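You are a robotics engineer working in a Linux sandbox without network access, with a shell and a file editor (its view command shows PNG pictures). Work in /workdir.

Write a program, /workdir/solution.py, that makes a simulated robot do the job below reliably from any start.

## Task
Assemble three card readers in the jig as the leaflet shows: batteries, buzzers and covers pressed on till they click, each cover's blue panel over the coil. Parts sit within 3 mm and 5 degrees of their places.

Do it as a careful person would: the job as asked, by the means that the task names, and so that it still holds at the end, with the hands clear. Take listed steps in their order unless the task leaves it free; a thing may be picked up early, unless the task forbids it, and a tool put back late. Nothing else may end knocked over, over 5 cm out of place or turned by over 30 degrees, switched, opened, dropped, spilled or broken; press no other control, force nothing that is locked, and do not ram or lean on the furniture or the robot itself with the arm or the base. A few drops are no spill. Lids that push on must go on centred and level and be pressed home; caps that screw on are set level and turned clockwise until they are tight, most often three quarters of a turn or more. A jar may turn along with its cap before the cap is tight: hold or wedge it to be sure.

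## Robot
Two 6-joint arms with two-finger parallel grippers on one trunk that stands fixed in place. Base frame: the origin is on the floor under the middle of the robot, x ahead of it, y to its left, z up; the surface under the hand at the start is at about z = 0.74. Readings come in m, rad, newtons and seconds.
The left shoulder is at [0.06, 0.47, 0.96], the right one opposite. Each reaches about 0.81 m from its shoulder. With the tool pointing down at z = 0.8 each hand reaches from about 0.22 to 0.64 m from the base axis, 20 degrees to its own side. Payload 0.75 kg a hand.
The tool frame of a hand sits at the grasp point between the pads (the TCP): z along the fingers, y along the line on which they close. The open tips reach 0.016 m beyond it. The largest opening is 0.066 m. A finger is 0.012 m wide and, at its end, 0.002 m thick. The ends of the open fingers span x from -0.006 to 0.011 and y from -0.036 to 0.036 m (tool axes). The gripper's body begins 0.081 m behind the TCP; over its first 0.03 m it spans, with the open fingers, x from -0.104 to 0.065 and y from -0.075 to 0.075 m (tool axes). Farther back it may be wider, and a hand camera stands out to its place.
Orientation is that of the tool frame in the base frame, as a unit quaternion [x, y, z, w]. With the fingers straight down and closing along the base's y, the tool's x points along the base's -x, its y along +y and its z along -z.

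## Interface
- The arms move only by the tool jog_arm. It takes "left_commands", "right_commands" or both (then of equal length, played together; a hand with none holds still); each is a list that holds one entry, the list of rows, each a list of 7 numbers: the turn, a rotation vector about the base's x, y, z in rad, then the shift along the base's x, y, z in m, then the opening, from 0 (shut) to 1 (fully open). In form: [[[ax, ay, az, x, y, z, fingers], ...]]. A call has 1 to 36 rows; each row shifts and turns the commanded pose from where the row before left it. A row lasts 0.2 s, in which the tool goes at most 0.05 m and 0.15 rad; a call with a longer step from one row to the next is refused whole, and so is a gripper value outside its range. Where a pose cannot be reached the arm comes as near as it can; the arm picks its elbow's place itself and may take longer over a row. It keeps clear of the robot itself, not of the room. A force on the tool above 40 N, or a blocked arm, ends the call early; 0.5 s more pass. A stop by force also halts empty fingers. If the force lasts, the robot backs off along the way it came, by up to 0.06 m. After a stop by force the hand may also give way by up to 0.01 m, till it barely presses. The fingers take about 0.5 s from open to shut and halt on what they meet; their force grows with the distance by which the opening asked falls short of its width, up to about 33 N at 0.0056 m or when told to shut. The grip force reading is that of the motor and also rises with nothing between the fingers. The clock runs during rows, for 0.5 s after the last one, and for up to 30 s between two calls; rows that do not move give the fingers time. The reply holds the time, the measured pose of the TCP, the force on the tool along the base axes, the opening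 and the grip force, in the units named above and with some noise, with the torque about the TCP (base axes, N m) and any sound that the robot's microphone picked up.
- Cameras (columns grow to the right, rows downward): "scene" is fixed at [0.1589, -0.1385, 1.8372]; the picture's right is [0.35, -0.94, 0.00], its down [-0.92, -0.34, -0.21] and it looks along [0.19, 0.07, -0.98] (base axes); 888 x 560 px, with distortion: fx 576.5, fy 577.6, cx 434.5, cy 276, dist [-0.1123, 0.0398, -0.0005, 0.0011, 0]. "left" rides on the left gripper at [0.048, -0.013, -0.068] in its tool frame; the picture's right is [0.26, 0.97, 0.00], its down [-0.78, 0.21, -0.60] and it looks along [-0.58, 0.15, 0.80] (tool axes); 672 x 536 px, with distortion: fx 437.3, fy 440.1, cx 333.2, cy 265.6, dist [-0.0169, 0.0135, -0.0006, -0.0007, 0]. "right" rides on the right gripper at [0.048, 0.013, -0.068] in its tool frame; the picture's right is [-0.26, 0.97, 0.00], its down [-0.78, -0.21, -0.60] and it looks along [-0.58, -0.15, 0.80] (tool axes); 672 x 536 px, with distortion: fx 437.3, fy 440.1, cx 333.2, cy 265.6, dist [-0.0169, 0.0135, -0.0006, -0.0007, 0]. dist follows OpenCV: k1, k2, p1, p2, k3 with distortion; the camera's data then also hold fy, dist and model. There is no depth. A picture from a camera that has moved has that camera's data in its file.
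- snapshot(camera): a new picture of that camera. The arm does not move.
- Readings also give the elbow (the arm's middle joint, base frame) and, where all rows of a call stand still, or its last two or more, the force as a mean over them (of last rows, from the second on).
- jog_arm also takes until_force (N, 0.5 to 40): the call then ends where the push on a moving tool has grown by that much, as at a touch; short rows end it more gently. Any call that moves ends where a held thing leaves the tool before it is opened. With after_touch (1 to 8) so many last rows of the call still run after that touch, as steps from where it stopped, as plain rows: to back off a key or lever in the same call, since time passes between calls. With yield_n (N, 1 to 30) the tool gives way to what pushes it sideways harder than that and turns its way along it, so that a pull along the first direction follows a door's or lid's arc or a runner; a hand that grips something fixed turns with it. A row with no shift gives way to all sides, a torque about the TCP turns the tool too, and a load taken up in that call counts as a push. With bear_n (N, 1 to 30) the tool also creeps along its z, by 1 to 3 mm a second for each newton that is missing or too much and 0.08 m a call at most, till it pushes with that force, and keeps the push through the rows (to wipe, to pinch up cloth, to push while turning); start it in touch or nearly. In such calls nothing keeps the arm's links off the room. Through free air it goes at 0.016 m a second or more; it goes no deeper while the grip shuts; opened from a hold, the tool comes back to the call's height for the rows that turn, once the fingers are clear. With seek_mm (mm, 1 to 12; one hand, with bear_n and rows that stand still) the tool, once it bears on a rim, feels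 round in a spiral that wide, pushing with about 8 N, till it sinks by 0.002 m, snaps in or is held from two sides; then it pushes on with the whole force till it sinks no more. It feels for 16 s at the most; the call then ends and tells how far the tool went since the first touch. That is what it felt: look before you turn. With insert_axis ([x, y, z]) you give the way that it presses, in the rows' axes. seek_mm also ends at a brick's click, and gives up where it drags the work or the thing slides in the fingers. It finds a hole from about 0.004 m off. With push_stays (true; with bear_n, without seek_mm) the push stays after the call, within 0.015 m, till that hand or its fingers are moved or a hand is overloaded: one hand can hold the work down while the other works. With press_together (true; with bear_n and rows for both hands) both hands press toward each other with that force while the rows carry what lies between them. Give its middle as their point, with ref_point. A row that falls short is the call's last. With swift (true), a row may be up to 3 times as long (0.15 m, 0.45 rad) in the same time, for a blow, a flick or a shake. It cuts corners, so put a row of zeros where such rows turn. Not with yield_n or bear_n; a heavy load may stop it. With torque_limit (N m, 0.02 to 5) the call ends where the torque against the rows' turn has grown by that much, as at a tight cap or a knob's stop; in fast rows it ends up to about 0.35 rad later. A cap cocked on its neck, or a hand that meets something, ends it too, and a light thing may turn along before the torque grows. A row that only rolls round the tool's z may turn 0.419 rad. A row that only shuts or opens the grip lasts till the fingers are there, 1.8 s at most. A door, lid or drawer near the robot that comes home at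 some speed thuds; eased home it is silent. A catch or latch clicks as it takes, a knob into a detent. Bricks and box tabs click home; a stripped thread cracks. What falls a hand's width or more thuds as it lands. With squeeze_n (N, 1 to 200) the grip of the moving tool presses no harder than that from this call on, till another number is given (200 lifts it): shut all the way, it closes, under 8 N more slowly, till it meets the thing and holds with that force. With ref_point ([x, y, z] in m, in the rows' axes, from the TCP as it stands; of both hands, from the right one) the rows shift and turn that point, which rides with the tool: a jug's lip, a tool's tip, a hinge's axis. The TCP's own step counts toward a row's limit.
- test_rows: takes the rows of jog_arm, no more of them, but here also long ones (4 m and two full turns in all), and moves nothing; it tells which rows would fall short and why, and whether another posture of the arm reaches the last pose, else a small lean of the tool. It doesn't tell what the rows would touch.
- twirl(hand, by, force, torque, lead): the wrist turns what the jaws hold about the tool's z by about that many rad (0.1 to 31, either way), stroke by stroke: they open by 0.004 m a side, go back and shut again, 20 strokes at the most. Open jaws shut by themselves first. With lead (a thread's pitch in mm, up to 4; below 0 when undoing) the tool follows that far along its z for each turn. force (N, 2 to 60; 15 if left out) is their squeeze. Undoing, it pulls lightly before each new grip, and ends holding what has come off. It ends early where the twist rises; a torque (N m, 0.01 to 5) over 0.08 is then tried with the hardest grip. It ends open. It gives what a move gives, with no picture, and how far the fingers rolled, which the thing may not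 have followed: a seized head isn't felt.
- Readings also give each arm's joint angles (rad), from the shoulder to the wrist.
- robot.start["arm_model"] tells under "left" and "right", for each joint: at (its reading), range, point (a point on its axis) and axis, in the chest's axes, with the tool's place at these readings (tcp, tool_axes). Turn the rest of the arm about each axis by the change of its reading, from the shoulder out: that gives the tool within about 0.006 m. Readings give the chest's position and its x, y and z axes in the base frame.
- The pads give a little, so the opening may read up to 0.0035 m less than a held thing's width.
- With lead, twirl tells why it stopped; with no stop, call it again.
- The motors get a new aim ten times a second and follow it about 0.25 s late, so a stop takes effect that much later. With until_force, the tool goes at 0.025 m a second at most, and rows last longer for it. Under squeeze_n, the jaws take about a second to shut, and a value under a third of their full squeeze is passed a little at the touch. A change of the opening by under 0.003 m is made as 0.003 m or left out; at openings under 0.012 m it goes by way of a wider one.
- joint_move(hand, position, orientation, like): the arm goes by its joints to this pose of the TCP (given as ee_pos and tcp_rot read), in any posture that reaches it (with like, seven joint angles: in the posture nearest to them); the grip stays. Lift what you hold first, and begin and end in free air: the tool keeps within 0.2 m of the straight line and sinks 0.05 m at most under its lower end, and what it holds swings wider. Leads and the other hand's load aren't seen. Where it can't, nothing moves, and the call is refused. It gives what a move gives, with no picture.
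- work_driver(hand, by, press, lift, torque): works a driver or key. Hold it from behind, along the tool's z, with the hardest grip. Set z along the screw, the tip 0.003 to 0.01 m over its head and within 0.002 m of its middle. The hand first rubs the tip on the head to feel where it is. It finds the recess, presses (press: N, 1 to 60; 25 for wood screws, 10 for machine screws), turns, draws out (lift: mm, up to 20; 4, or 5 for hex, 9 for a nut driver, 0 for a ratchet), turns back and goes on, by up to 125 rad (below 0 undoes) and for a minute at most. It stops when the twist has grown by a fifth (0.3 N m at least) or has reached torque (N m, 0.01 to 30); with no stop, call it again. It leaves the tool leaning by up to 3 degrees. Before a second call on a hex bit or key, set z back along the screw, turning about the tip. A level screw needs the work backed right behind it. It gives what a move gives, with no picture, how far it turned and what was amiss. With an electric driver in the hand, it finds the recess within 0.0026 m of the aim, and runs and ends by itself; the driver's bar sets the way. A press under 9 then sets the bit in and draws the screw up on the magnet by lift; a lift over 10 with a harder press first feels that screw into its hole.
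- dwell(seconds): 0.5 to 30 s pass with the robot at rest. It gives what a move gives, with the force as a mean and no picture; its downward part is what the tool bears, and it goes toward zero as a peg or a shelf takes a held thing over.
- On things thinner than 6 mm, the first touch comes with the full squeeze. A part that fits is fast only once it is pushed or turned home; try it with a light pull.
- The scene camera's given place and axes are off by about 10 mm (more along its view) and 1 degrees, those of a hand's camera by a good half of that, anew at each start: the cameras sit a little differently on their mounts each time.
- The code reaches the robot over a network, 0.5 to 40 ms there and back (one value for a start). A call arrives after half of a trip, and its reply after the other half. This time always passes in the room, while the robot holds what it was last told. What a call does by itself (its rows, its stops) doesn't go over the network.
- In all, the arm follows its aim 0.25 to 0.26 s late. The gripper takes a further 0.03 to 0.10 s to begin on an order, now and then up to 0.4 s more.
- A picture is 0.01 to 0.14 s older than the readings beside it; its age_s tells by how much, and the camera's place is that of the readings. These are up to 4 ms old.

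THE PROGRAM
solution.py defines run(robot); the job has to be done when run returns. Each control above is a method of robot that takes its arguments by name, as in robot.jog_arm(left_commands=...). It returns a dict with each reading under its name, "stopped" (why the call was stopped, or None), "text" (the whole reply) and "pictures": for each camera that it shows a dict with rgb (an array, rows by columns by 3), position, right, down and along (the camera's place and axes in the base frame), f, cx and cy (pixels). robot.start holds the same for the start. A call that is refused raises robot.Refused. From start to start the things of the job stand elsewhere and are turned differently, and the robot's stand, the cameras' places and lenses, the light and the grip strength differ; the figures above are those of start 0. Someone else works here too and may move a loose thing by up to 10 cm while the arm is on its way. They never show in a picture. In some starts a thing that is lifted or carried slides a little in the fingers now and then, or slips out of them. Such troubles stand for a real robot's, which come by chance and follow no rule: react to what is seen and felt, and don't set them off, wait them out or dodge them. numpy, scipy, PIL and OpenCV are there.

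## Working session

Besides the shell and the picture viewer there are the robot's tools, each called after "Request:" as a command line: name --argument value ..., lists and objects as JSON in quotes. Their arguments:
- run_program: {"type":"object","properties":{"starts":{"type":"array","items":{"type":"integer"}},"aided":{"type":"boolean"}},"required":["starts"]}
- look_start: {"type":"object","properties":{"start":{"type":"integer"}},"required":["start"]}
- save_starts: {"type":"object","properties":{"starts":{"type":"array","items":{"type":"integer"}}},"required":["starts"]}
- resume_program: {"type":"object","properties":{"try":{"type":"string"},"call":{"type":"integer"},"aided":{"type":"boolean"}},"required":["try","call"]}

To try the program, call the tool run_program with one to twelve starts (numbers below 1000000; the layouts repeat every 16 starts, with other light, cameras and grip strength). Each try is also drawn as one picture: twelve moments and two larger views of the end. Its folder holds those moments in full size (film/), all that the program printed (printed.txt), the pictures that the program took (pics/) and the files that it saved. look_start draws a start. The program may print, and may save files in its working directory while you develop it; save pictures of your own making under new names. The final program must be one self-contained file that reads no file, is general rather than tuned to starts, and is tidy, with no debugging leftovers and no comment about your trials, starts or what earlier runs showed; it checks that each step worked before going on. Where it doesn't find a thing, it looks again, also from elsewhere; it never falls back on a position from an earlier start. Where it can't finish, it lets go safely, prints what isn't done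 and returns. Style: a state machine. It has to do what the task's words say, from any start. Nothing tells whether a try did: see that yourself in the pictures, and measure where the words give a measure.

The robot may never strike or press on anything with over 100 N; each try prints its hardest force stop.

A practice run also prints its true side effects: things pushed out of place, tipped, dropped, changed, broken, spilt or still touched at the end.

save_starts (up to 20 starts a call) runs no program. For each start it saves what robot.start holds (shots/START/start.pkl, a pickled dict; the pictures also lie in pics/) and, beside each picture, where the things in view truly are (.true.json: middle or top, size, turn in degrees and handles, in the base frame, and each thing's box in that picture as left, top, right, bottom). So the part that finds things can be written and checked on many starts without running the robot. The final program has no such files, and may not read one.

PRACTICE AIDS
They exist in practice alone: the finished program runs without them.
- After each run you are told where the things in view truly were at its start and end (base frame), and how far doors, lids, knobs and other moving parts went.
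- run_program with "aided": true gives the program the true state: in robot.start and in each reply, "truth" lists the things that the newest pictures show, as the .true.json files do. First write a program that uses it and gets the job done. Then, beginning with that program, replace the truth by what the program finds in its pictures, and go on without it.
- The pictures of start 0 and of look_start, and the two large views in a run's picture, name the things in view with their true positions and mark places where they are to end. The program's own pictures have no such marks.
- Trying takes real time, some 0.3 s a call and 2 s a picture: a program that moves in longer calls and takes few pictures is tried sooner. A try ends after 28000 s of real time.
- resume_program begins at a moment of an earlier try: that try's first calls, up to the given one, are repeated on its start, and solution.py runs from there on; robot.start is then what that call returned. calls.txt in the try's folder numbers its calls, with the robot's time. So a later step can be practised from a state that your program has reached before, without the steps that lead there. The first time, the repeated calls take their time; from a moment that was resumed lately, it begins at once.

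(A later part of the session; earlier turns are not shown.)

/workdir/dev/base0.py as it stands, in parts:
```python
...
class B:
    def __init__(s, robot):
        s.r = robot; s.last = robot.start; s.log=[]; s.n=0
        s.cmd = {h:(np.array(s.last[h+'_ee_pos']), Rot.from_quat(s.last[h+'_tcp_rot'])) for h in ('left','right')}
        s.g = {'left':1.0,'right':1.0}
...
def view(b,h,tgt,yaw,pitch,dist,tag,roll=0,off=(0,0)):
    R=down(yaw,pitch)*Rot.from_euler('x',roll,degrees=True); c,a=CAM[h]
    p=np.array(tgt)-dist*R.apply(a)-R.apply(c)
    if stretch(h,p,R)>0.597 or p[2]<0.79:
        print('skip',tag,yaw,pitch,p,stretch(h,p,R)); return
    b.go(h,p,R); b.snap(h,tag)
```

View /workdir/v/a.png

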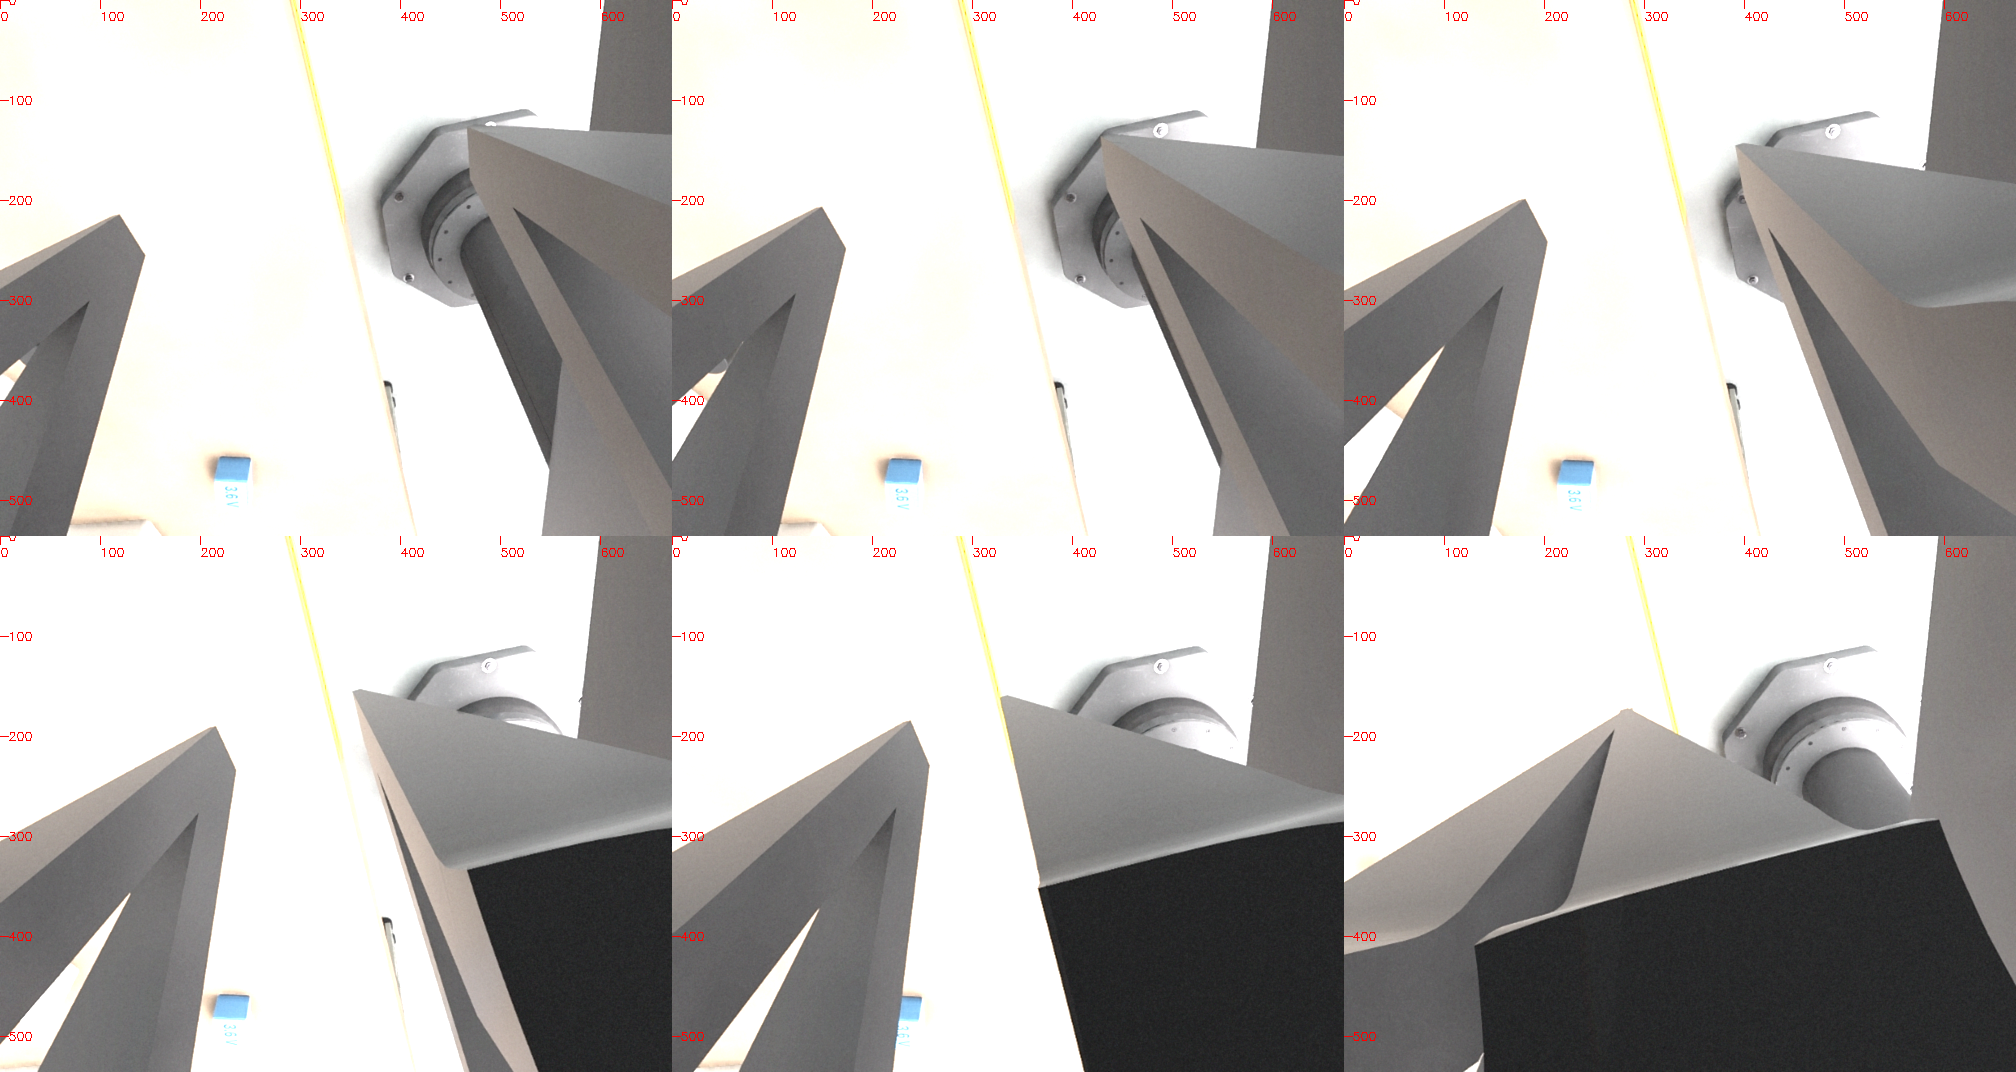

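```bash
cd /workdir; mkdir -p src; cat > src/a_geo.py <<'EOF'
import cv2
import numpy as np
from scipy.spatial.transform import Rotation

MM = 0.001
DEG = np.pi / 180
TABLE_Z = 0.74
UP = np.array([0.0, 0.0, 1.0])


# ---------------------------------------------------------------- geometry

def spin(vector):
    return cv2.Rodrigues(np.array(vector, float))[0]


def rot_x(angle):
    return spin([angle, 0, 0])


def rot_y(angle):
    return spin([0, angle, 0])


def rot_z(angle):
    return spin([0, 0, angle])


def turn_of(matrix):
    return Rotation.from_matrix(matrix[:3, :3]).as_rotvec()


def frame(position=(0, 0, 0), rotation=None):
    pose = np.eye(4)
    pose[:3, 3] = position
    if rotation is not None:
        pose[:3, :3] = rotation
    return pose


def inv(pose):
    return frame(-pose[:3, :3].T @ pose[:3, 3], pose[:3, :3].T)


def carry(pose, points):
    return np.asarray(points) @ pose[:3, :3].T + pose[:3, 3]


def step(six):
    return frame(six[:3], spin(six[3:]))


def six_of(pose):
    return np.r_[pose[:3, 3], turn_of(pose)]


def shifted(pose, shift):
    return frame(pose[:3, 3] + shift, pose[:3, :3])


def yaw_of(pose):
    return np.arctan2(pose[1, 0] - pose[0, 1], pose[0, 0] + pose[1, 1])


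def tilt_of(pose):
    return np.arccos(np.clip(pose[2, 2], -1, 1))


def wrap(angle, period=2 * np.pi):
    return (angle + period / 2) % period - period / 2


def norm(vector):
    return np.linalg.norm(vector, axis=-1)


def unit(vector):
    return vector / np.maximum(norm(vector), 1e-12)[..., None]

EOF
cat > src/b_shape.py <<'EOF'

# ------------------------------------------------------------------ shapes

PAINTS = {
    'table': (170, 142, 118), 'grey': (152, 152, 158), 'gold': (175, 140, 60), 'white': (225, 222, 220),
    'navy': (62, 80, 135), 'blue': (72, 115, 180), 'sky': (115, 175, 222), 'yellow': (215, 190, 45),
    'green': (155, 170, 110), 'pale': (185, 192, 165), 'black': (48, 46, 48), 'finger': (48, 46, 46),
    'mat': (48, 45, 58), 'ink': (60, 75, 110),
}
PAINT_INDEX = {name: i for i, name in enumerate(PAINTS)}
PAINT_RGB = np.array(list(PAINTS.values()), float)


def rect(x0, x1, y0, y1):
    return np.array([[x0, y0], [x1, y0], [x1, y1], [x0, y1]], float)


def rounded(x0, x1, y0, y1, radius, steps=4):
    centres = rect(x0 + radius, x1 - radius, y0 + radius, y1 - radius)
    angles = np.pi * (1 + np.arange(4)[:, None] / 2 + np.linspace(0, 0.5, steps + 1))
    return (centres[:, None] + radius * np.stack([np.cos(angles), np.sin(angles)], -1)).reshape(-1, 2)


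def circle(x, y, radius, steps=24):
    angles = np.arange(steps) * 2 * np.pi / steps
    return np.c_[x + radius * np.cos(angles), y + radius * np.sin(angles)]


class Shape:
    """A union of convex prisms, given in mm, with the edges that a camera can see."""

    def __init__(self):
        self.planes, self.paints, self.edges, self.sides, self.corners = [], [], [], [], []

    def prism(self, paint, outline, z0, z1, top=None, edges=True):
        count = len(outline)
        low = np.c_[outline, np.full(count, z0)] * MM
        high = np.c_[outline if top is None else top, np.full(count, z1)] * MM
        low_next, high_next = np.roll(low, -1, 0), np.roll(high, -1, 0)
        walls = unit(np.cross(low_next - low + high_next - high, high - low))
        self.planes.append(np.vstack([np.c_[walls, (walls * low).sum(1)], [*UP, z1 * MM], [*-UP, -z0 * MM]]))
        self.paints.append(PAINT_INDEX[paint])
        self.corners.append(np.vstack([low, high]))
        if edges:
            ups = np.tile(UP, (count, 1))
            self.edges.append(np.stack([high, high_next], 1))
            self.sides.append(np.stack([walls, ups], 1))
            if z1 - z0 > 0.2:
                self.edges += [np.stack([low, low_next], 1), np.stack([low, high], 1)]
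                self.sides += [np.stack([walls, -ups], 1), np.stack([walls, np.roll(walls, 1, 0)], 1)]
        return self

    def box(self, paint, x0, x1, y0, y1, z0, z1):
        return self.prism(paint, rect(*sorted((x0, x1)), *sorted((y0, y1))), z0, z1)

    def wall(self, paint, x0, x1, y0, y1, z0, z1, slope, cuts):
        """A box whose top `slope` mm are drawn in by `cuts` on its four sides."""
        outer = np.array([x0, x1, y0, y1], float)
        inner = outer + np.array(cuts) * np.sign([x1 - x0, x0 - x1, y1 - y0, y0 - y1])
        outlines = [rect(*sorted(o[:2]), *sorted(o[2:])) for o in (outer, inner)]
        return self.prism(paint, outlines[0], z0, z1 - slope).prism(paint, outlines[0], z1 - slope, z1, outlines[1])

    def mark(self, paint, outline, z):
        return self.prism(paint, outline, z - 0.02, z + 0.03)

    def done(self):
        self.starts = np.cumsum([0] + [len(p) for p in self.planes[:-1]])
        self.solid_of = np.repeat(np.arange(len(self.planes)), [len(p) for p in self.planes])
        self.planes = np.vstack(self.planes).astype(np.float32)
        self.paints = np.array(self.paints)
        self.edges, self.sides = np.vstack(self.edges), np.vstack(self.sides)
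        corners = np.vstack(self.corners)
        self.low, self.high = corners.min(0), corners.max(0)
        return self

    def cast(self, origin, rays):
        """Depth, paint and normal of the first hit of each ray; the depth is infinite at a miss."""
        depth, paint, normal = np.full(len(rays), np.inf), np.zeros(len(rays), int), np.zeros((len(rays), 3))
        with np.errstate(divide='ignore', invalid='ignore'):
            a, b = (self.low - origin) / rays, (self.high - origin) / rays
            near = np.flatnonzero(np.minimum(a, b).max(1) <= np.maximum(a, b).min(1))
            if len(near) == 0:
                return depth, paint, normal
            rate = self.planes[:, :3] @ rays[near].T.astype(np.float32)
            reach = (self.planes[:, 3] - self.planes[:, :3] @ origin).astype(np.float32)[:, None] / rate
        entering = np.where(rate < 0, reach, np.float32(-9))
        leaving = np.where(rate >= 0, reach, np.float32(9))
        ends = np.r_[self.starts[1:], len(self.planes)]
        enter = np.array([entering[a:b].max(0) for a, b in zip(self.starts, ends)])
        leave = np.array([leaving[a:b].min(0) for a, b in zip(self.starts, ends)])
        enter[~((enter <= leave) & (leave > 0))] = np.inf
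        solid = enter.argmin(0)
        entering[self.solid_of[:, None] != solid] = -99
        depth[near] = np.maximum(enter.min(0), 0)
        paint[near] = self.paints[solid]
        normal[near] = self.planes[entering.argmax(0), :3]
        return depth, paint, normal

    def outline(self, eye, spacing):
        """Edge numbers and fractions along them of points on the creases and silhouettes seen from `eye`."""
        facing = np.einsum('esk,ek->es', self.sides, eye - self.edges.mean(1)) > 0
        crease = (self.sides[:, 0] * self.sides[:, 1]).sum(1) < np.cos(25 * DEG)
        shown = np.flatnonzero((facing[:, 0] != facing[:, 1]) | (facing.all(1) & crease))
        lengths = norm(self.edges[shown, 1] - self.edges[shown, 0])
        counts = np.diff(np.floor(np.r_[0, np.cumsum(lengths)] / spacing)).astype(int)
        edge = np.repeat(shown, counts)
        rank = np.arange(len(edge)) - np.repeat(np.cumsum(counts) - counts, counts)
        return edge, (rank + 0.5) / np.repeat(counts, counts)

    def along(self, edge, fraction):
        start, span = self.edges[edge, 0], self.edges[edge, 1] - self.edges[edge, 0]
        return start + fraction[:, None] * span, unit(span)

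EOF
cat > src/d_view.py <<'EOF'

# ------------------------------------------------------------------ vision

CONTRAST = np.array([[0.33, 0.34, 0.33], [0.9, 0.0, -0.9], [-0.6, 1.2, -0.6]], np.float32)


class View:
    """A picture with its lens. `pose` is the camera's frame (right, down, along) in the base frame."""

    def __init__(self, picture):
        self.rgb = np.ascontiguousarray(picture['rgb'])
        self.size = np.array(self.rgb.shape[1::-1])
        self.focal = np.array([picture['f'], picture.get('fy', picture['f'])])
        self.centre = np.array([picture['cx'], picture['cy']])
        self.dist = np.array(picture.get('dist', np.zeros(5)), float)
        axes = np.array([picture['right'], picture['down'], picture['along']]).T
        self.given = frame(picture['position'], Rotation.from_matrix(axes).as_matrix())
        self.pose = self.given
        smooth = cv2.GaussianBlur(self.rgb.astype(np.float32), (0, 0), 0.7)
        self.tones = smooth @ CONTRAST.T * np.float32(130 / max(np.percentile(smooth[::4, ::4].mean(2), 70), 40))

    def pixels(self, points):
        """Pixels of points given in the camera's frame."""
        flat = np.clip(points[..., :2] / np.maximum(points[..., 2:], 1e-4), -1.3, 1.3)
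        x, y = flat[..., 0], flat[..., 1]
        k1, k2, p1, p2, k3 = self.dist
        r2 = x * x + y * y
        gain = 1 + r2 * (k1 + r2 * (k2 + r2 * k3))
        bent = np.stack([x * gain + 2 * p1 * x * y + p2 * (r2 + 2 * x * x),
                         y * gain + p1 * (r2 + 2 * y * y) + 2 * p2 * x * y], -1)
        return bent * self.focal + self.centre

    def rays(self, pixels):
        """Rays of unit depth through pixels, in the camera's frame."""
        lens = np.array([[self.focal[0], 0, self.centre[0]], [0, self.focal[1], self.centre[1]], [0, 0, 1]])
        flat = cv2.undistortPoints(np.array(pixels, float).reshape(-1, 1, 2), lens, self.dist)[:, 0]
        return np.c_[flat, np.ones(len(flat))]

    def inside(self, pixels, border=0):
        return ((pixels >= border) & (pixels <= self.size - 1 - border)).all(-1)

    def on_plane(self, pixels, z):
        rays = self.rays(pixels) @ self.pose[:3, :3].T
        return self.pose[:3, 3] + rays * ((z - self.pose[2, 3]) / np.minimum(rays[:, 2], -1e-3))[:, None]


def first_hits(scene, rays):
    """Casts camera rays into a scene: a list of (shape, its pose in the camera's frame)."""
    depth, paint = np.full(len(rays), np.inf), np.zeros(len(rays), int)
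    normal, owner = np.zeros((len(rays), 3)), np.full(len(rays), -1)
    for number, (shape, pose) in enumerate(scene):
        d, p, n = shape.cast(inv(pose)[:3, 3], rays @ pose[:3, :3])
        closer = d < depth
        depth[closer], paint[closer], owner[closer] = d[closer], p[closer], number
        normal[closer] = n[closer] @ pose[:3, :3].T
    return depth, paint, normal, owner


class Outline:
    """Points on the visible edges of one shape of a scene, with the change of tone expected across each."""

    def __init__(self, view, scene, number, pitch=6.0, margin=5.0):
        shape, pose = scene[number]
        eye = inv(pose)[:3, 3]
        distance = max(norm(np.clip(eye, shape.low, shape.high) - eye), 0.05)
        edge, fraction = shape.outline(eye, pitch * distance / view.focal[0])
        points, tangents = shape.along(edge, fraction)
        seen = carry(pose, points)
        keep = (seen[:, 2] > 0.015) & view.inside(view.pixels(seen), 4)
        edge, fraction, points, tangents, seen = (a[keep] for a in (edge, fraction, points, tangents, seen))
        across = np.c_[self.normals(view, pose, points, tangents) / view.focal, np.zeros(len(points))]
        rays = seen / seen[:, 2:]
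        hits = first_hits(scene, np.vstack([rays - 0.6 * across, rays + 0.6 * across]))
        depth, paint, normal, owner = (a.reshape(2, len(points), *a.shape[1:]) for a in hits)
        up = view.pose[2, :3]
        normal[owner < 0] = up
        tone = PAINT_RGB[paint] * (0.74 + 0.26 * (normal @ up))[..., None]
        with np.errstate(invalid='ignore'):
            drop = np.nan_to_num(depth - depth.min(0), posinf=1.0)
        tone *= np.where(drop > 0.002, 0.88, 1.0)[..., None]
        change = (tone[1] - tone[0]) @ CONTRAST.T
        slack = 0.0006 + 0.006 * seen[:, 2]
        keep = (depth.min(0) > seen[:, 2] - 2 * slack) & (norm(change) > 8)
        keep &= ((owner == number) & (np.abs(depth - seen[:, 2]) < 2 * slack)).any(0)
        others = [item for k, item in enumerate(scene) if k != number]
        if others and margin:
            for offset in ((1, 0), (-1, 0), (0, 1), (0, -1)):
                near = first_hits(others, rays[keep] + np.r_[margin * np.array(offset) / view.focal, 0])[0]
                keep[keep] = near > seen[keep, 2] - 0.004
        self.edge, self.fraction = edge[keep], fraction[keep]
        self.points, self.tangents, self.change = points[keep], tangents[keep], change[keep]
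        self.open_air = (owner < 0).any(0)[keep]

    @staticmethod
    def normals(view, pose, points, tangents):
        way = unit(view.pixels(carry(pose, points + 1e-4 * tangents)) - view.pixels(carry(pose, points)))
        return np.c_[way[:, 1], -way[:, 0]]

    def responses(self, view, pose, reach):
        """How well the picture shows each edge at whole pixel offsets across it."""
        pixels = view.pixels(carry(pose, self.points))
        normals = self.normals(view, pose, self.points, self.tangents)
        offsets = np.arange(-reach - 2, reach + 3)
        grid = pixels[:, None] + offsets[:, None] * normals[:, None]
        sideways = np.c_[-normals[:, 1], normals[:, 0]][:, None]
        profile = sum(cv2.remap(view.tones, (grid + k * sideways).astype(np.float32), None, cv2.INTER_LINEAR,
                                borderMode=cv2.BORDER_REPLICATE) for k in (-1.5, 0, 1.5)) / 3
        slope = (profile[:, 2:] - profile[:, :-2]) / 2
        agreement = (slope * unit(self.change)[:, None]).sum(-1)
        response = np.maximum(agreement, 0) * np.sqrt(np.maximum(agreement, 0) / (norm(slope) + 1e-6))
        return pixels, normals, response

    def match(self, view, pose, reach):
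        """The nearest fitting edge of the picture for each point: pixels, normals and weights."""
        if len(self.points) == 0:
            return np.zeros((0, 2)), np.zeros((0, 2)), np.zeros(0)
        pixels, normals, response = self.responses(view, pose, reach)
        before, here, after = response[:, :-2], response[:, 1:-1], response[:, 2:]
        offsets = np.arange(-reach, reach + 1)
        expected = np.clip(0.22 * norm(self.change), 4, 25)[:, None]
        merit = np.minimum(here / expected, 1 + 0.15 * here / expected) * ((here >= before) & (here > after))
        best = (merit * np.exp(-0.5 * (offsets / (0.8 * reach)) ** 2)).argmax(1)
        rows = np.arange(len(best))
        a, b, c = before[rows, best], here[rows, best], after[rows, best]
        offset = offsets[best] + np.clip(0.5 * (a - c) / np.minimum(a - 2 * b + c, -1e-6), -0.5, 0.5)
        weight = np.clip((b - 1.5) / 8, 0, 1) * np.clip(merit[rows, best] * 2 - 0.3, 0, 1)
        return pixels + offset[:, None] * normals, normals, weight


def edge_terms(view, pose, points, found, normals):
    """Distances in pixels from projected points to their edges, and their rates for a step in the shape's frame."""
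    seen = carry(pose, points)
    miss = ((view.pixels(seen) - found) * normals).sum(1)
    pull = normals * view.focal / seen[:, 2:]
    pull = np.c_[pull, -(pull * seen[:, :2]).sum(1) / seen[:, 2]] @ pose[:3, :3]
    return miss, np.c_[pull, np.cross(points, pull)]

EOF
cat > dev/tools.py <<'EOF'
import sys,os,pickle,json,glob,time
for _f in sorted(glob.glob('/workdir/src/*.py')):
    exec(compile(open(_f).read(),_f,'exec'))
np.set_printoptions(precision=3,suppress=True,linewidth=200)
def loadlog(run): return pickle.load(open(glob.glob(f'/workdir/runs/{run}*/log.pkl')[0],'rb'))
def loadstart(i): return pickle.load(open(f'/workdir/shots/{i}/start.pkl','rb'))
def toolpose(l,h): return frame(l[h+'_ee_pos'],Rotation.from_quat(l[h+'_tcp_rot']).as_matrix())
def draw(view,items,f=2,crop=None,flip=True):
    """items: list of (pixels, colour)"""
    im=cv2.resize(view.rgb[:,:,::-1],None,fx=f,fy=f,interpolation=cv2.INTER_CUBIC)
    for px,col in items:
        for p in (px+0.5)*f-0.5:
            if np.all(np.abs(p)<5000): cv2.circle(im,(int(round(p[0]*16)),int(round(p[1]*16))),14,col,-1,cv2.LINE_AA,4)
    if crop is not None:
        x0,y0,x1,y1=(np.array(crop)*f).astype(int); im=im[max(y0,0):y1,max(x0,0):x1]
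    return np.ascontiguousarray(im[::-1,::-1]) if flip else im
def grid(ims,cols,out,w=None):
    if w: ims=[cv2.resize(i,(w,int(i.shape[0]*w/i.shape[1])),interpolation=cv2.INTER_AREA) for i in ims]
    H=max(i.shape[0] for i in ims); W=max(i.shape[1] for i in ims)
    ims=[np.pad(i,((0,H-i.shape[0]),(0,W-i.shape[1]),(0,0))) for i in ims]
    while len(ims)%cols: ims.append(ims[0]*0)
    cv2.imwrite('/workdir/v/'+out,np.vstack([np.hstack(ims[i:i+cols]) for i in range(0,len(ims),cols)]))
def ortho(view,pose,z,x0,x1,y0,y1,s=10,ticks=5):
    """rectified picture of plane z (mm) of the shape frame; pose = shape in camera"""
    X,Y=np.meshgrid(np.arange(x0*s,x1*s)/s,np.arange(y1*s,y0*s,-1)/s)
    px=view.pixels(carry(pose,np.stack([X,Y,np.full_like(X,z)],-1)*MM))
    im=cv2.remap(view.rgb[:,:,::-1],px.astype(np.float32),None,cv2.INTER_CUBIC)
    for x in range(int(np.ceil(x0/ticks))*ticks,x1,ticks):
        for y in range(int(np.ceil(y0/ticks))*ticks,y1,ticks):
            cv2.circle(im,((x-x0)*s,(y1-y)*s),1,(0,0,255),-1)
        if x%(2*ticks)==0: cv2.putText(im,str(x),((x-x0)*s-8,12),0,0.45,(0,0,255))
    for y in range(int(np.ceil(y0/ticks))*ticks,y1,ticks):
        if y%(2*ticks)==0: cv2.putText(im,str(y),(0,(y1-y)*s+4),0,0.45,(0,0,255))
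    return im
def bundle(build,params,free,views,poses,reaches=(8,5,3,3,2),occl=None,prior=0.3,pitch=5,verbose=True):
    """joint fit of shape parameters and per-view poses"""
    params=dict(params); poses=list(poses)
    for reach in reaches:
        shape=build(params); obs=[]
        for k,v in enumerate(views):
            o=Outline(v,[(shape,poses[k])]+(occl[k] if occl else []),0,pitch); obs.append((o,*o.match(v,poses[k],reach)))
        for it in range(3):
            shape=build(params); alt=[build({**params,n:params[n]+0.01}) for n in free]
            n=len(free)+6*len(views); H=np.zeros((n,n)); g=np.zeros(n); ms=[]
            for k,v in enumerate(views):
                o,found,nor,w=obs[k]
                P=shape.along(o.edge,o.fraction)[0]
                miss,J=edge_terms(v,poses[k],P,found,nor)
                Jp=np.array([((a.along(o.edge,o.fraction)[0]-P)*J[:,:3]).sum(1)/0.01 for a in alt]).reshape(len(free),len(P)).T
                w=w/(1+(miss/(0.25*reach))**2)**1.5; A=np.c_[Jp,J]; ix=np.r_[:len(free),len(free)+6*k+np.arange(6)]
                H[np.ix_(ix,ix)]+=A.T@(A*w[:,None]); g[ix]+=A.T@(w*miss); ms.append((len(miss),np.mean((np.abs(miss)<1)&(obs[k][3]>0.1))))
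            H[np.diag_indices(n)]+=np.r_[np.full(len(free),1/prior**2),np.tile([1e4]*3+[300]*3,len(views))]
            d=-np.linalg.solve(H,g)
            for i,nm in enumerate(free): params[nm]+=d[i]
            for k in range(len(views)): poses[k]=poses[k]@step(d[len(free)+6*k:][:6])
    if verbose:
        sd=np.sqrt(np.diag(np.linalg.inv(H)))
        print(' '.join('%d:%.2f'%m for m in ms)); print(', '.join('%s=%.2f(%.2f)'%(nm,params[nm],sd[i]) for i,nm in enumerate(free)))
    return params,poses
EOF
cat > dev/f1.py <<'EOF'
exec(open('/workdir/dev/tools.py').read())
from scipy.optimize import least_squares
L=loadlog('003'); v=View(L[40]['reply']['pictures']['right']); M=inv(toolpose(L[40]['last'],'right'))@v.given
print(M)
W=[66,53,40,26,16.9]
A=[(119,215),(149.5,207),(181,199),(215,191),(238,185)]; B=[(145,255),(174,248),(203,241),(236,234),(257,229)]
A2=[(467,127),(429,136),(392,146),(353,155),(328,162)]; B2=[(470,177),(435,186)]
def res(x):
    C=inv(M@step(np.r_[0,0,0,x[:3]])); r=[x[:3]/0.01]
    for pts,s,p in ((A,-1,x[3:6]),(B,-1,x[6:9]),(A2,1,x[9:12]),(B2,1,x[12:15])):
        for w,u in zip(W,pts): r.append(v.pixels(carry(C,p+[0,s*w/2000,0]))-u)
    return np.concatenate(r)
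s=least_squares(res,np.r_[np.zeros(3),np.tile([0,0,0.016],4)]); print(s.x[:3]/DEG,'\n',s.x[3:].reshape(4,3)*1e3,np.abs(s.fun).max())
EOF
python3 dev/f1.py
```

```text
[[-0.254 -0.777 -0.575  0.047]
 [ 0.967 -0.204 -0.151  0.012]
 [ 0.    -0.595  0.804 -0.069]
 [ 0.     0.     0.     1.   ]]
[0.011 0.023 0.037] 
 [[17.144 -5.264  4.791]
 [ 7.298 -5.256  5.007]
 [17.147 -5.012  5.133]
 [ 7.274 -5.077  5.772]] 0.41342054829095787
```

```bash
cd /workdir; cat > dev/f2.py <<'EOF'
exec(open('/workdir/dev/tools.py').read())
P0=dict(xa=5,xb=-4.85,sa=0.2,sb=0.2,t=1.5,st=0.4,ca=0,cb=0)
def fingers(p,w):
    s=Shape(); Lg=55
    for sg in (1,-1):
        def sec(d):
            o=np.array([[p['xb']-p['sb']*d,w/2],[p['xa']+p['sa']*d,w/2],[p['xa']+(p['sa']-p['ca'])*d,w/2+p['t']+p['st']*d],[p['xb']-(p['sb']-p['cb'])*d,w/2+p['t']+p['st']*d]])
            return o if sg>0 else (o*[1,-1])[::-1]
        s.prism('finger',sec(Lg),16-Lg,16,sec(0))
    return s.done()
L=loadlog('003'); v=View(L[40]['reply']['pictures']['right']); M=inv(toolpose(L[40]['last'],'right'))@v.given
M=shifted(M,-np.array([12.2,-5.15,-11])*MM)
def back(px,y):
    r=v.rays(px)@M[:3,:3].T; return (M[:3,3]+r*((y-M[1,3])/r[:,1])[:,None])*1e3
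print('far inner +x',back([(119,215),(0,312)],-0.033)); print('far inner -x',back([(145,255),(67,535)],-0.033))
print('near inner +x',back([(467,127),(671,316)],0.033)); print('near inner -x',back([(470,177),(671,490)],0.033))
print('near inner +x w26',back([(353,155),(442,326)],0.013))
print('hole',back([(89,301),(0,372),(14,535)],-0.033))
# outer +x edge: intersect two viewing planes (near finger, w=66 and w=26)
def plane(px,w):
    r=v.rays(px)@M[:3,:3].T; n=unit(np.cross(r[0],r[1])); return n,n@(M[:3,3]-[0,w/2,0])
n1,d1=plane([(474,125),(671,135)],0.066); n2,d2=plane([(360,153),(671,224)],0.026); n3,d3=plane([(335,160),(671,257)],0.0169)
for z in (0.016,0,-0.02,-0.04):
    A=np.array([n1[:2],n2[:2],n3[:2]]); b=np.array([d1,d2,d3])-z*np.array([n1[2],n2[2],n3[2]]); print(z,np.linalg.lstsq(A,b,rcond=None)[0]*1e3)
print(M[:3,3])
EOF
python3 dev/f2.py
```

```text
far inner +x [[  5.027 -33.     15.459]
 [  9.634 -33.    -16.644]]
far inner -x [[ -4.785 -33.     15.695]
 [-16.971 -33.    -32.151]]
near inner +x [[  5.099  33.     15.769]
 [ 12.047  33.    -37.802]]
near inner -x [[ -4.788  33.     16.697]
 [ -1.446  33.    -41.975]]
near inner +x w26 [[   4.128   13.      18.282]
 [  88.972   13.    -109.599]]
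hole [[ -0.007 -33.     -3.841]
 [  4.687 -33.    -22.236]
 [ -9.18  -33.    -35.152]]
0.016 [5.004 1.44 ]
0 [8.125 8.698]
-0.02 [12.025 17.77 ]
-0.04 [15.926 26.843]
[ 0.035  0.017 -0.058]
```

```bash
cd /workdir; cat > dev/f3.py <<'EOF'
exec(open('/workdir/dev/tools.py').read())
P0=dict(xa=5,xb=-4.85,sa=0.15,sb=0.25,t=1.5,st=0.45,ca=-0.04,cb=0)
def fingers(p,w):
    s=Shape(); Lg=48
    for sg in (1,-1):
        def sec(d):
            o=np.array([[p['xb']-p['sb']*d,w/2],[p['xa']+p['sa']*d,w/2],[p['xa']+(p['sa']-p['ca'])*d,w/2+p['t']+p['st']*d],[p['xb']-(p['sb']-p['cb'])*d,w/2+p['t']+p['st']*d]])
            return o if sg>0 else (o*[1,-1])[::-1]
        s.prism('finger',sec(Lg),16-Lg,16,sec(0))
    return s.done()
def rough(v,M,shape):
    g=cv2.GaussianBlur(v.rgb.max(2).astype(np.float32),(0,0),1.5); dark=np.clip((np.percentile(g,70)*0.5-g)/15,-1,1)[::4,::4]
    best=None
    for dz in np.arange(-24,25,4):
      for dx in np.arange(-18,19,3):
        for dy in np.arange(-18,19,3):
            pose=shifted(inv(M),np.array([dx,dy,dz])*MM); m=np.zeros(dark.shape,np.uint8)
            for c in shape.corners: cv2.fillConvexPoly(m,cv2.convexHull((v.pixels(carry(pose,c))/4*8).astype(np.int32)),1,8,3)
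            sc=dark[:100][m[:100]>0].sum()
            if best is None or sc>best[0]: best=(sc,pose)
    return best[1]
if __name__=='__main__':
  views=[];poses=[];Ms=[]; sh=fingers(P0,66)
  for i in range(16):
    s=loadstart(i)
    for h in ('left','right'):
        v=View(s['pictures'][h]); M=inv(toolpose(s,h))@v.given; pose=rough(v,M,sh)
        for reach in (24,12,12,6,4):
            o=Outline(v,[(sh,pose)],0); f,n,w=o.match(v,pose,reach); w=w*o.open_air
            for it in range(3):
                m,J=edge_terms(v,pose,o.points,f,n); J=J[:,:3]; ww=w/(1+(m/(0.3*reach))**2)**1.5
                pose=pose@step(np.r_[-np.linalg.solve(J.T@(J*ww[:,None])+np.eye(3)*1e4,J.T@(ww*m)),0,0,0])
        views.append(v); poses.append(pose); Ms.append(M)
  P,poses=bundle(lambda p:fingers(p,66),P0,['xb','sa','sb','t','st','ca'],views,poses,(6,4,3,3))
  print(P)
  D=np.array([np.r_[(inv(p)[:3,3]-M[:3,3])*1e3,(p[:3,3]-inv(M)[:3,3])*1e3,turn_of(p@M)/DEG] for p,M in zip(poses,Ms)])
  print(D[:8]); print(D[::2].mean(0),D[1::2].mean(0)); print(np.median(D,0),D.std(0))
  sh=fingers(P,66)
  grid([draw(views[k],[(views[k].pixels(carry(poses[k],Outline(views[k],[(sh,poses[k])],0).points)),(0,255,0))],1) for k in (0,1,2,3,12,13)],3,'a.png',w=600)
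EOF
time python3 dev/f3.py
```

```text
250:0.81 282:0.71 223:0.87 356:0.52 374:0.47 306:0.81 371:0.54 251:0.84 375:0.56 347:0.43 370:0.60 247:0.81 364:0.41 337:0.59 371:0.44 365:0.54 331:0.62 356:0.52 315:0.65 367:0.67 353:0.53 315:0.75 309:0.58 266:0.84 370:0.49 344:0.68 358:0.44 384:0.51 374:0.52 363:0.63 358:0.49 326:0.75
xb=-5.06(0.07), sa=-0.40(0.04), sb=0.31(0.00), t=1.57(0.23), st=0.46(0.01), ca=-0.47(0.04)
{'xa': 5, 'xb': np.float64(-5.064312185248042), 'sa': np.float64(-0.4038392087038722), 'sb': np.float64(0.3082197728644915), 't': np.float64(1.5654500877325503), 'st': np.float64(0.4581001981428894), 'ca': np.float64(-0.47348802406038526), 'cb': 0}
[[-12.215   5.079   5.514  -0.876   1.849 -11.794  -7.274   0.752  -0.712]
 [-19.113  -0.345   6.014  -6.894  -3.462 -15.026  -6.579  -1.965   0.269]
 [-18.162   7.45    9.217  -2.433  -3.085 -18.246  -6.162   0.15   -0.472]
 [-14.239   0.001 -13.22   -5.272  -7.387   4.252  -7.551  -1.173   0.7  ]
 [ -7.945   2.754  -3.991  -1.246   0.01   -1.2    -6.337  -0.334  -1.324]
 [-12.66   -6.591   1.838   3.64   -0.59   -8.926  -7.189   0.286   1.38 ]
 [-13.271   1.417  -6.143   0.572  -3.649  -1.59   -7.508  -0.98   -0.361]
 [-13.776  -4.599   8.56    0.383   3.283 -15.066  -8.096  -0.454   0.641]]
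[-11.684   3.741  -4.51   -0.958  -3.02   -2.667  -6.775  -0.157  -0.876] [-13.407  -3.534  -2.558  -0.679  -2.708  -5.098  -7.217  -0.597   0.925]
[-12.93   -0.142  -2.266  -1.239  -3.194  -2.711  -6.982  -0.394   0.172] [4.354 4.953 7.449 3.522 3.449 8.073 0.544 0.79  1.009]
real	0m7.689s
user	0m7.762s
sys	0m0.212s
```

View /workdir/v/a.png

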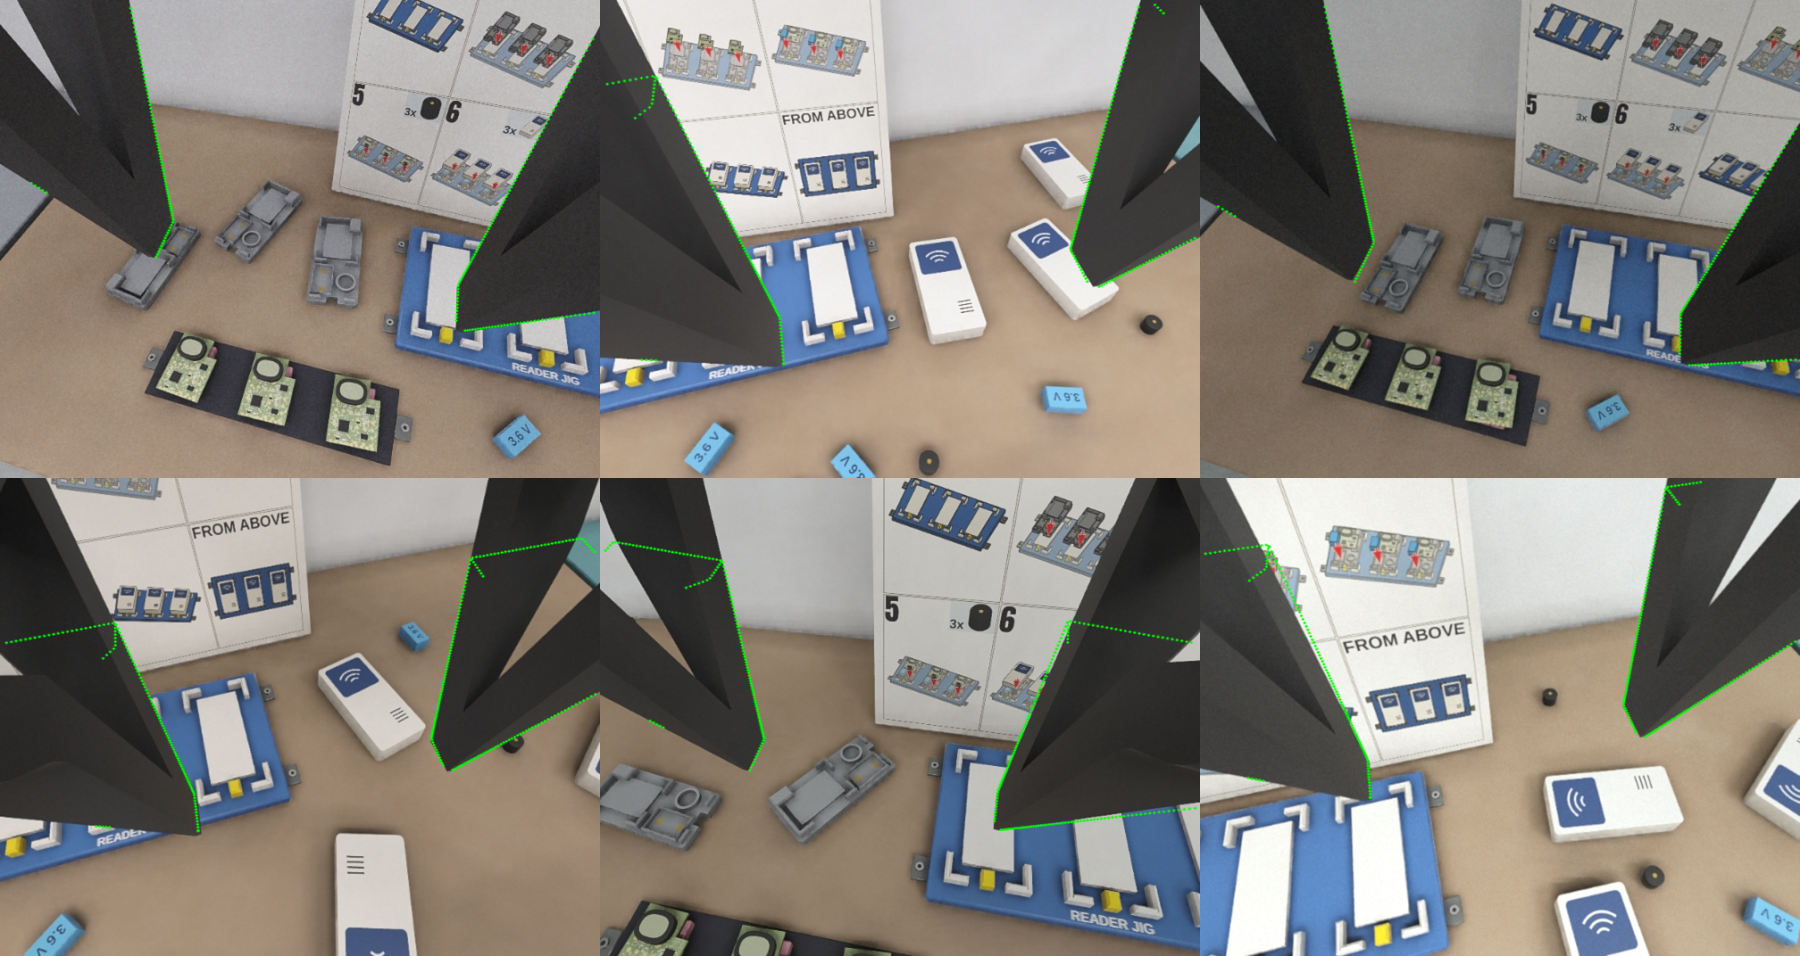

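```bash
cd /workdir; python3 - <<'EOF'
s=open('dev/tools.py').read()
s=s.replace("pitch=5,verbose=True):","pitch=5,verbose=True,anchor=None,air=False):")
s=s.replace("obs.append((o,*o.match(v,poses[k],reach)))","f_,n_,w_=o.match(v,poses[k],reach); obs.append((o,f_,n_,w_*o.open_air if air else w_))")
s=s.replace("            d=-np.linalg.solve(H,g)\n","""            if anchor is not None:
                for k in range(len(views)):
                    ix=len(free)+6*k+np.arange(6); wv=1/np.array(anchor[1])**2; H[ix,ix]+=wv; g[ix]+=wv*six_of(inv(anchor[0][k])@poses[k])
            d=-np.linalg.solve(H,g)
""")
open('dev/tools.py','w').write(s)
s=open('dev/f3.py').read()
s=s.replace("P,poses=bundle(lambda p:fingers(p,66),P0,['xb','sa','sb','t','st','ca'],views,poses,(6,4,3,3))","P,poses=bundle(lambda p:fingers(p,66),P0,['xb','sa','sb','t','st'],views,poses,(10,8,6,4,3,3,3),anchor=([inv(M) for M in Ms],[.05]*3+[0.1*DEG]*3),air=True)")
s=s.replace("Lg=48","Lg=62").replace("print(D[:8])","print(D[:4])")
s=s.replace("  sh=fingers(P,66)\n","  sh=fingers(P,66); pickle.dump((P,poses),open('dev/fing.pkl','wb'))\n")
open('dev/f3.py','w').write(s)
EOF
python3 dev/f3.py
```

```text
228:0.66 223:0.34 188:0.74 452:0.46 313:0.63 246:0.66 293:0.51 234:0.40 357:0.61 457:0.48 350:0.56 192:0.61 506:0.31 287:0.66 323:0.50 463:0.49 258:0.45 509:0.44 250:0.60 274:0.66 269:0.71 210:0.83 275:0.63 213:0.44 379:0.57 299:0.62 473:0.50 341:0.57 376:0.58 382:0.44 282:0.68 269:0.49
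xb=-5.38(0.06), sa=0.16(0.00), sb=0.21(0.00), t=-2.19(0.16), st=0.43(0.01)
{'xa': 5, 'xb': np.float64(-5.380443134389749), 'sa': np.float64(0.15994213460308254), 'sb': np.float64(0.20768944004583942), 't': np.float64(-2.1929538872310443), 'st': np.float64(0.4346277340472709), 'ca': -0.04, 'cb': 0}
[[ -4.638   1.988  10.161  -0.578   1.962 -11.132   0.068   0.127   0.214]
 [-12.575   3.867  11.03   -7.079  -2.491 -15.515   0.066  -0.087   0.077]
 [-11.398   5.683  12.679  -2.382  -2.534 -17.616   0.061   0.139   0.351]
 [ -4.186   3.932  -6.694  -5.27   -6.644   3.514   0.142  -0.248  -0.11 ]]
[-3.175  1.774  0.246 -0.934 -2.648 -2.304 -0.021 -0.029  0.075] [-4.919 -0.478  2.335 -0.872 -2.521 -4.79   0.001 -0.047 -0.026]
[-4.16   1.411  2.488 -1.31  -2.463 -2.692 -0.01  -0.058  0.009] [4.647 4.121 6.681 3.576 3.065 7.767 0.103 0.126 0.234]
```

```bash
cd /workdir; cat > dev/f4.py <<'EOF'
exec(open('/workdir/dev/tools.py').read())
from scipy.optimize import least_squares
P,poses=pickle.load(open('dev/fing.pkl','rb'))
# straight silhouette lines, measured per picture
def line(v,a,b):
    a,b=np.array(a,float),np.array(b,float)
    for reach in (14,6,3):
        t=unit(b-a); n=np.array([t[1],-t[0]]); s=np.linspace(0.08,0.95,40); c=a+s[:,None]*(b-a); ok=v.inside(c,reach+3); c=c[ok]; s=s[ok]
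        off=np.arange(-reach,reach+.01,.25); g=cv2.remap(np.ascontiguousarray(v.tones[:,:,0]),(c[:,None]+off[:,None]*n).astype(np.float32),None,cv2.INTER_CUBIC)
        d=np.abs(g[:,4:]-g[:,:-4]); o=off[2:-2][d.argmax(1)]; w=(d.max(1)>8)*1.0
        if w.sum()<8: return None
        co=[0,np.median(o[w>0])]
        for k in (6,3,1.5,.7,.5):
            co=np.polyfit(s,o,1,w=w/(1+((o-np.polyval(co,s))/k)**2)+1e-6)
        a,b=a+co[1]*n,b+(co[0]+co[1])*n
    good=(np.abs(o-np.polyval(co,s))<0.6)&(w>0)
    if good.mean()<0.7: return None
    return a+np.outer([s.min(),s.max()],b-a)
def model(p,sg,w):
    xa,xb,sa,sb,t,st,y0=p
    y=sg*(w/2+y0); Lg=24
    return [np.array([[xa,y,16],[xb,y,16]]),np.array([[xb,y,16],[xb-sb*Lg,y,16-Lg]]),np.array([[xa,y+sg*t,16],[xa+sa*Lg,y+sg*(t+st*Lg),16-Lg]])]
p0=[5,-5.3,0.2,0.21,-1,0.43,0]
data=[];Ms=[];k=0
for i in range(16):
    s=loadstart(i)
    for h in ('left','right'):
        v=View(s['pictures'][h]); Ms.append(inv(toolpose(s,h))@v.given)
        for sg in (1,-1):
            for j,e in enumerate(model(p0,sg,66)):
                l=line(v,*v.pixels(carry(poses[k],e*MM)))
                if l is not None: data.append((k,sg,j,66,v.rays(l)))
        k+=1
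print(len(data))
def res(x,sep=False):
    r=[]; T=[inv(Ms[k])@step(x[14+6*k:][:6]*[MM,MM,MM,DEG,DEG,DEG]) for k in range(32)]
    for k,sg,j,w,rays in data:
        e=carry(T[k],model(x[:7] if sg>0 else x[7:14],sg,w)[j]*MM); n=np.cross(e[0],e[1]); r.append(rays@n/norm(n[:2])*438)
    if sep: return r
    return np.concatenate([np.concatenate(r)/0.25,(x[14:].reshape(-1,6)/[6,6,6,.5,.5,.5]).ravel(),(x[:7]-x[7:14])/[.1,.1,.003,.003,.1,.003,.01],[(x[0]+x[1]+0)/.01,(x[6]-.1)/.05]])
x0=np.r_[p0,p0,np.concatenate([six_of(Ms[k]@poses[k])/[MM,MM,MM,DEG,DEG,DEG] for k in range(32)])]
s=least_squares(res,x0,loss='soft_l1',max_nfev=25); print(s.x[:7],'\n',s.x[7:14]); r=np.array(res(s.x,True)); print('rms',np.sqrt(np.mean(r**2)),np.median(np.abs(r)))
D=s.x[14:].reshape(-1,6); print(D[:4]); print(D[::2].mean(0),D[1::2].mean(0),D.std(0))
C=np.array([Ms[k][:3,:3].T@D[k,:3] for k in range(32)]); print('cam axes',C.mean(0),C.std(0))
EOF
time python3 dev/f4.py
```

```text
184
[ 5.287 -5.639  0.235  0.18  -1.65   0.33  -0.148] 
 [ 5.143 -5.752  0.233  0.185 -1.63   0.329 -0.15 ]
rms 0.8288373078652772 0.17665687363828225
[[  4.599  -1.795 -10.459  -0.991   0.037   0.174]
 [ 12.443  -4.759 -11.454   1.208   0.544   0.172]
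 [ 11.432  -5.457 -13.598  -0.939   0.384   0.283]
 [  3.867  -5.287   7.74    0.836   0.341  -0.198]]
[ 2.838 -1.57  -0.416 -0.731 -0.089  0.243] [ 4.659  0.051 -2.617  0.828  0.003 -0.025] [4.743 4.223 7.025 0.886 0.399 0.423]
cam axes [-0.97  -2.169 -3.503] [3.697 3.137 8.074]
real	0m22.595s
user	0m24.540s
sys	0m0.076s
```

```bash
cd /workdir; cat > dev/f5.py <<'EOF'
src=open('/workdir/dev/f4.py').read()
exec(src[:src.index('p0=[5')])
L=loadlog('003'); V=[View(L[i]['reply']['pictures']['right']) for i in range(40,45)]; W=[66,53,40,26,16.9]
M=inv(toolpose(L[41]['last'],'right'))@V[1].given; M=shifted(M,-np.array([12.2,-5.15,-11])*MM)
E={'far out':[[(112,218),(5,282)],[(142,211),(5,285)],[(174,203),(5,292)],[(208,195),(5,300)],[(231,189),(5,305)]],
'far -x':[[(144,260),(80,485)],[(173,252),(112,500)],[(202,245),(150,510)],[(236,238),(194,510)],[(257,232),(228,440)]],
'near out':[[(500,126),(660,134)],[(450,135),(660,154)],[(410,146),(660,179)],[(370,155),(660,221)],[(345,162),(660,253)]],
'near -x':[[(474,183),(560,347)],[(439,192),(560,452)],None,None,None]}
for nm,ls in E.items():
    A=[];b=[]
    for v,w,l in zip(V,W,ls):
        if l is None: continue
        l=line(v,*l)
        if l is None: print('fail',nm,w); continue
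        r=v.rays(l)@M[:3,:3].T; n=unit(np.cross(r[0],r[1])); A.append(n); b.append(n@(M[:3,3]*1e3-[0,w/2*(1 if 'near' in nm else -1),0]))
    A=np.array(A);b=np.array(b); o=[]
    for z in (16,-4,-24):
        x=np.linalg.lstsq(A[:,:2],b-z*A[:,2],rcond=None)[0]; o.append(x); print(nm,z,x,A[:,:2]@x+z*A[:,2]-b)
    print('   slope',(o[1]-o[0])/20)
ims=[]
for v,c in ((V[0],(125,230)),(V[0],(480,150)),(V[3],(220,205)),(V[3],(370,170))):
    im=v.rgb[c[1]-50:c[1]+50,c[0]-50:c[0]+50,::-1].astype(float)/255; ims.append(cv2.resize((np.clip(im*2,0,1)**.8*255).astype(np.uint8),None,fx=4,fy=4,interpolation=cv2.INTER_CUBIC))
grid(ims,4,'a.png')
EOF
python3 dev/f5.py
```

```text
far out 16 [ 5.297 -0.742] [-0.004 -0.001  0.004  0.011 -0.01 ]
far out -4 [ 9.25  -9.478] [-0.005  0.002  0.003  0.008 -0.008]
far out -24 [ 13.204 -18.213] [-0.006  0.005  0.002  0.006 -0.006]
   slope [ 0.198 -0.437]
far -x 16 [-4.52   0.296] [-0.02   0.017  0.007  0.017 -0.021]
far -x -4 [-11.921  -1.744] [-0.016  0.009  0.009  0.018 -0.021]
far -x -24 [-19.323  -3.783] [-0.011  0.001  0.012  0.02  -0.022]
   slope [-0.37  -0.102]
fail near out 66
fail near out 53
fail near out 40
fail near out 26
fail near out 16.9Traceback (most recent call last):
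  File "/workdir/dev/f5.py", line 18, in <module>
    x=np.linalg.lstsq(A[:,:2],b-z*A[:,2],rcond=None)[0]; o.append(x); print(nm,z,x,A[:,:2]@x+z*A[:,2]-b)
                      ~^^^^^^
IndexError: too many indices for array: array is 1-dimensional, but 2 were indexed
```

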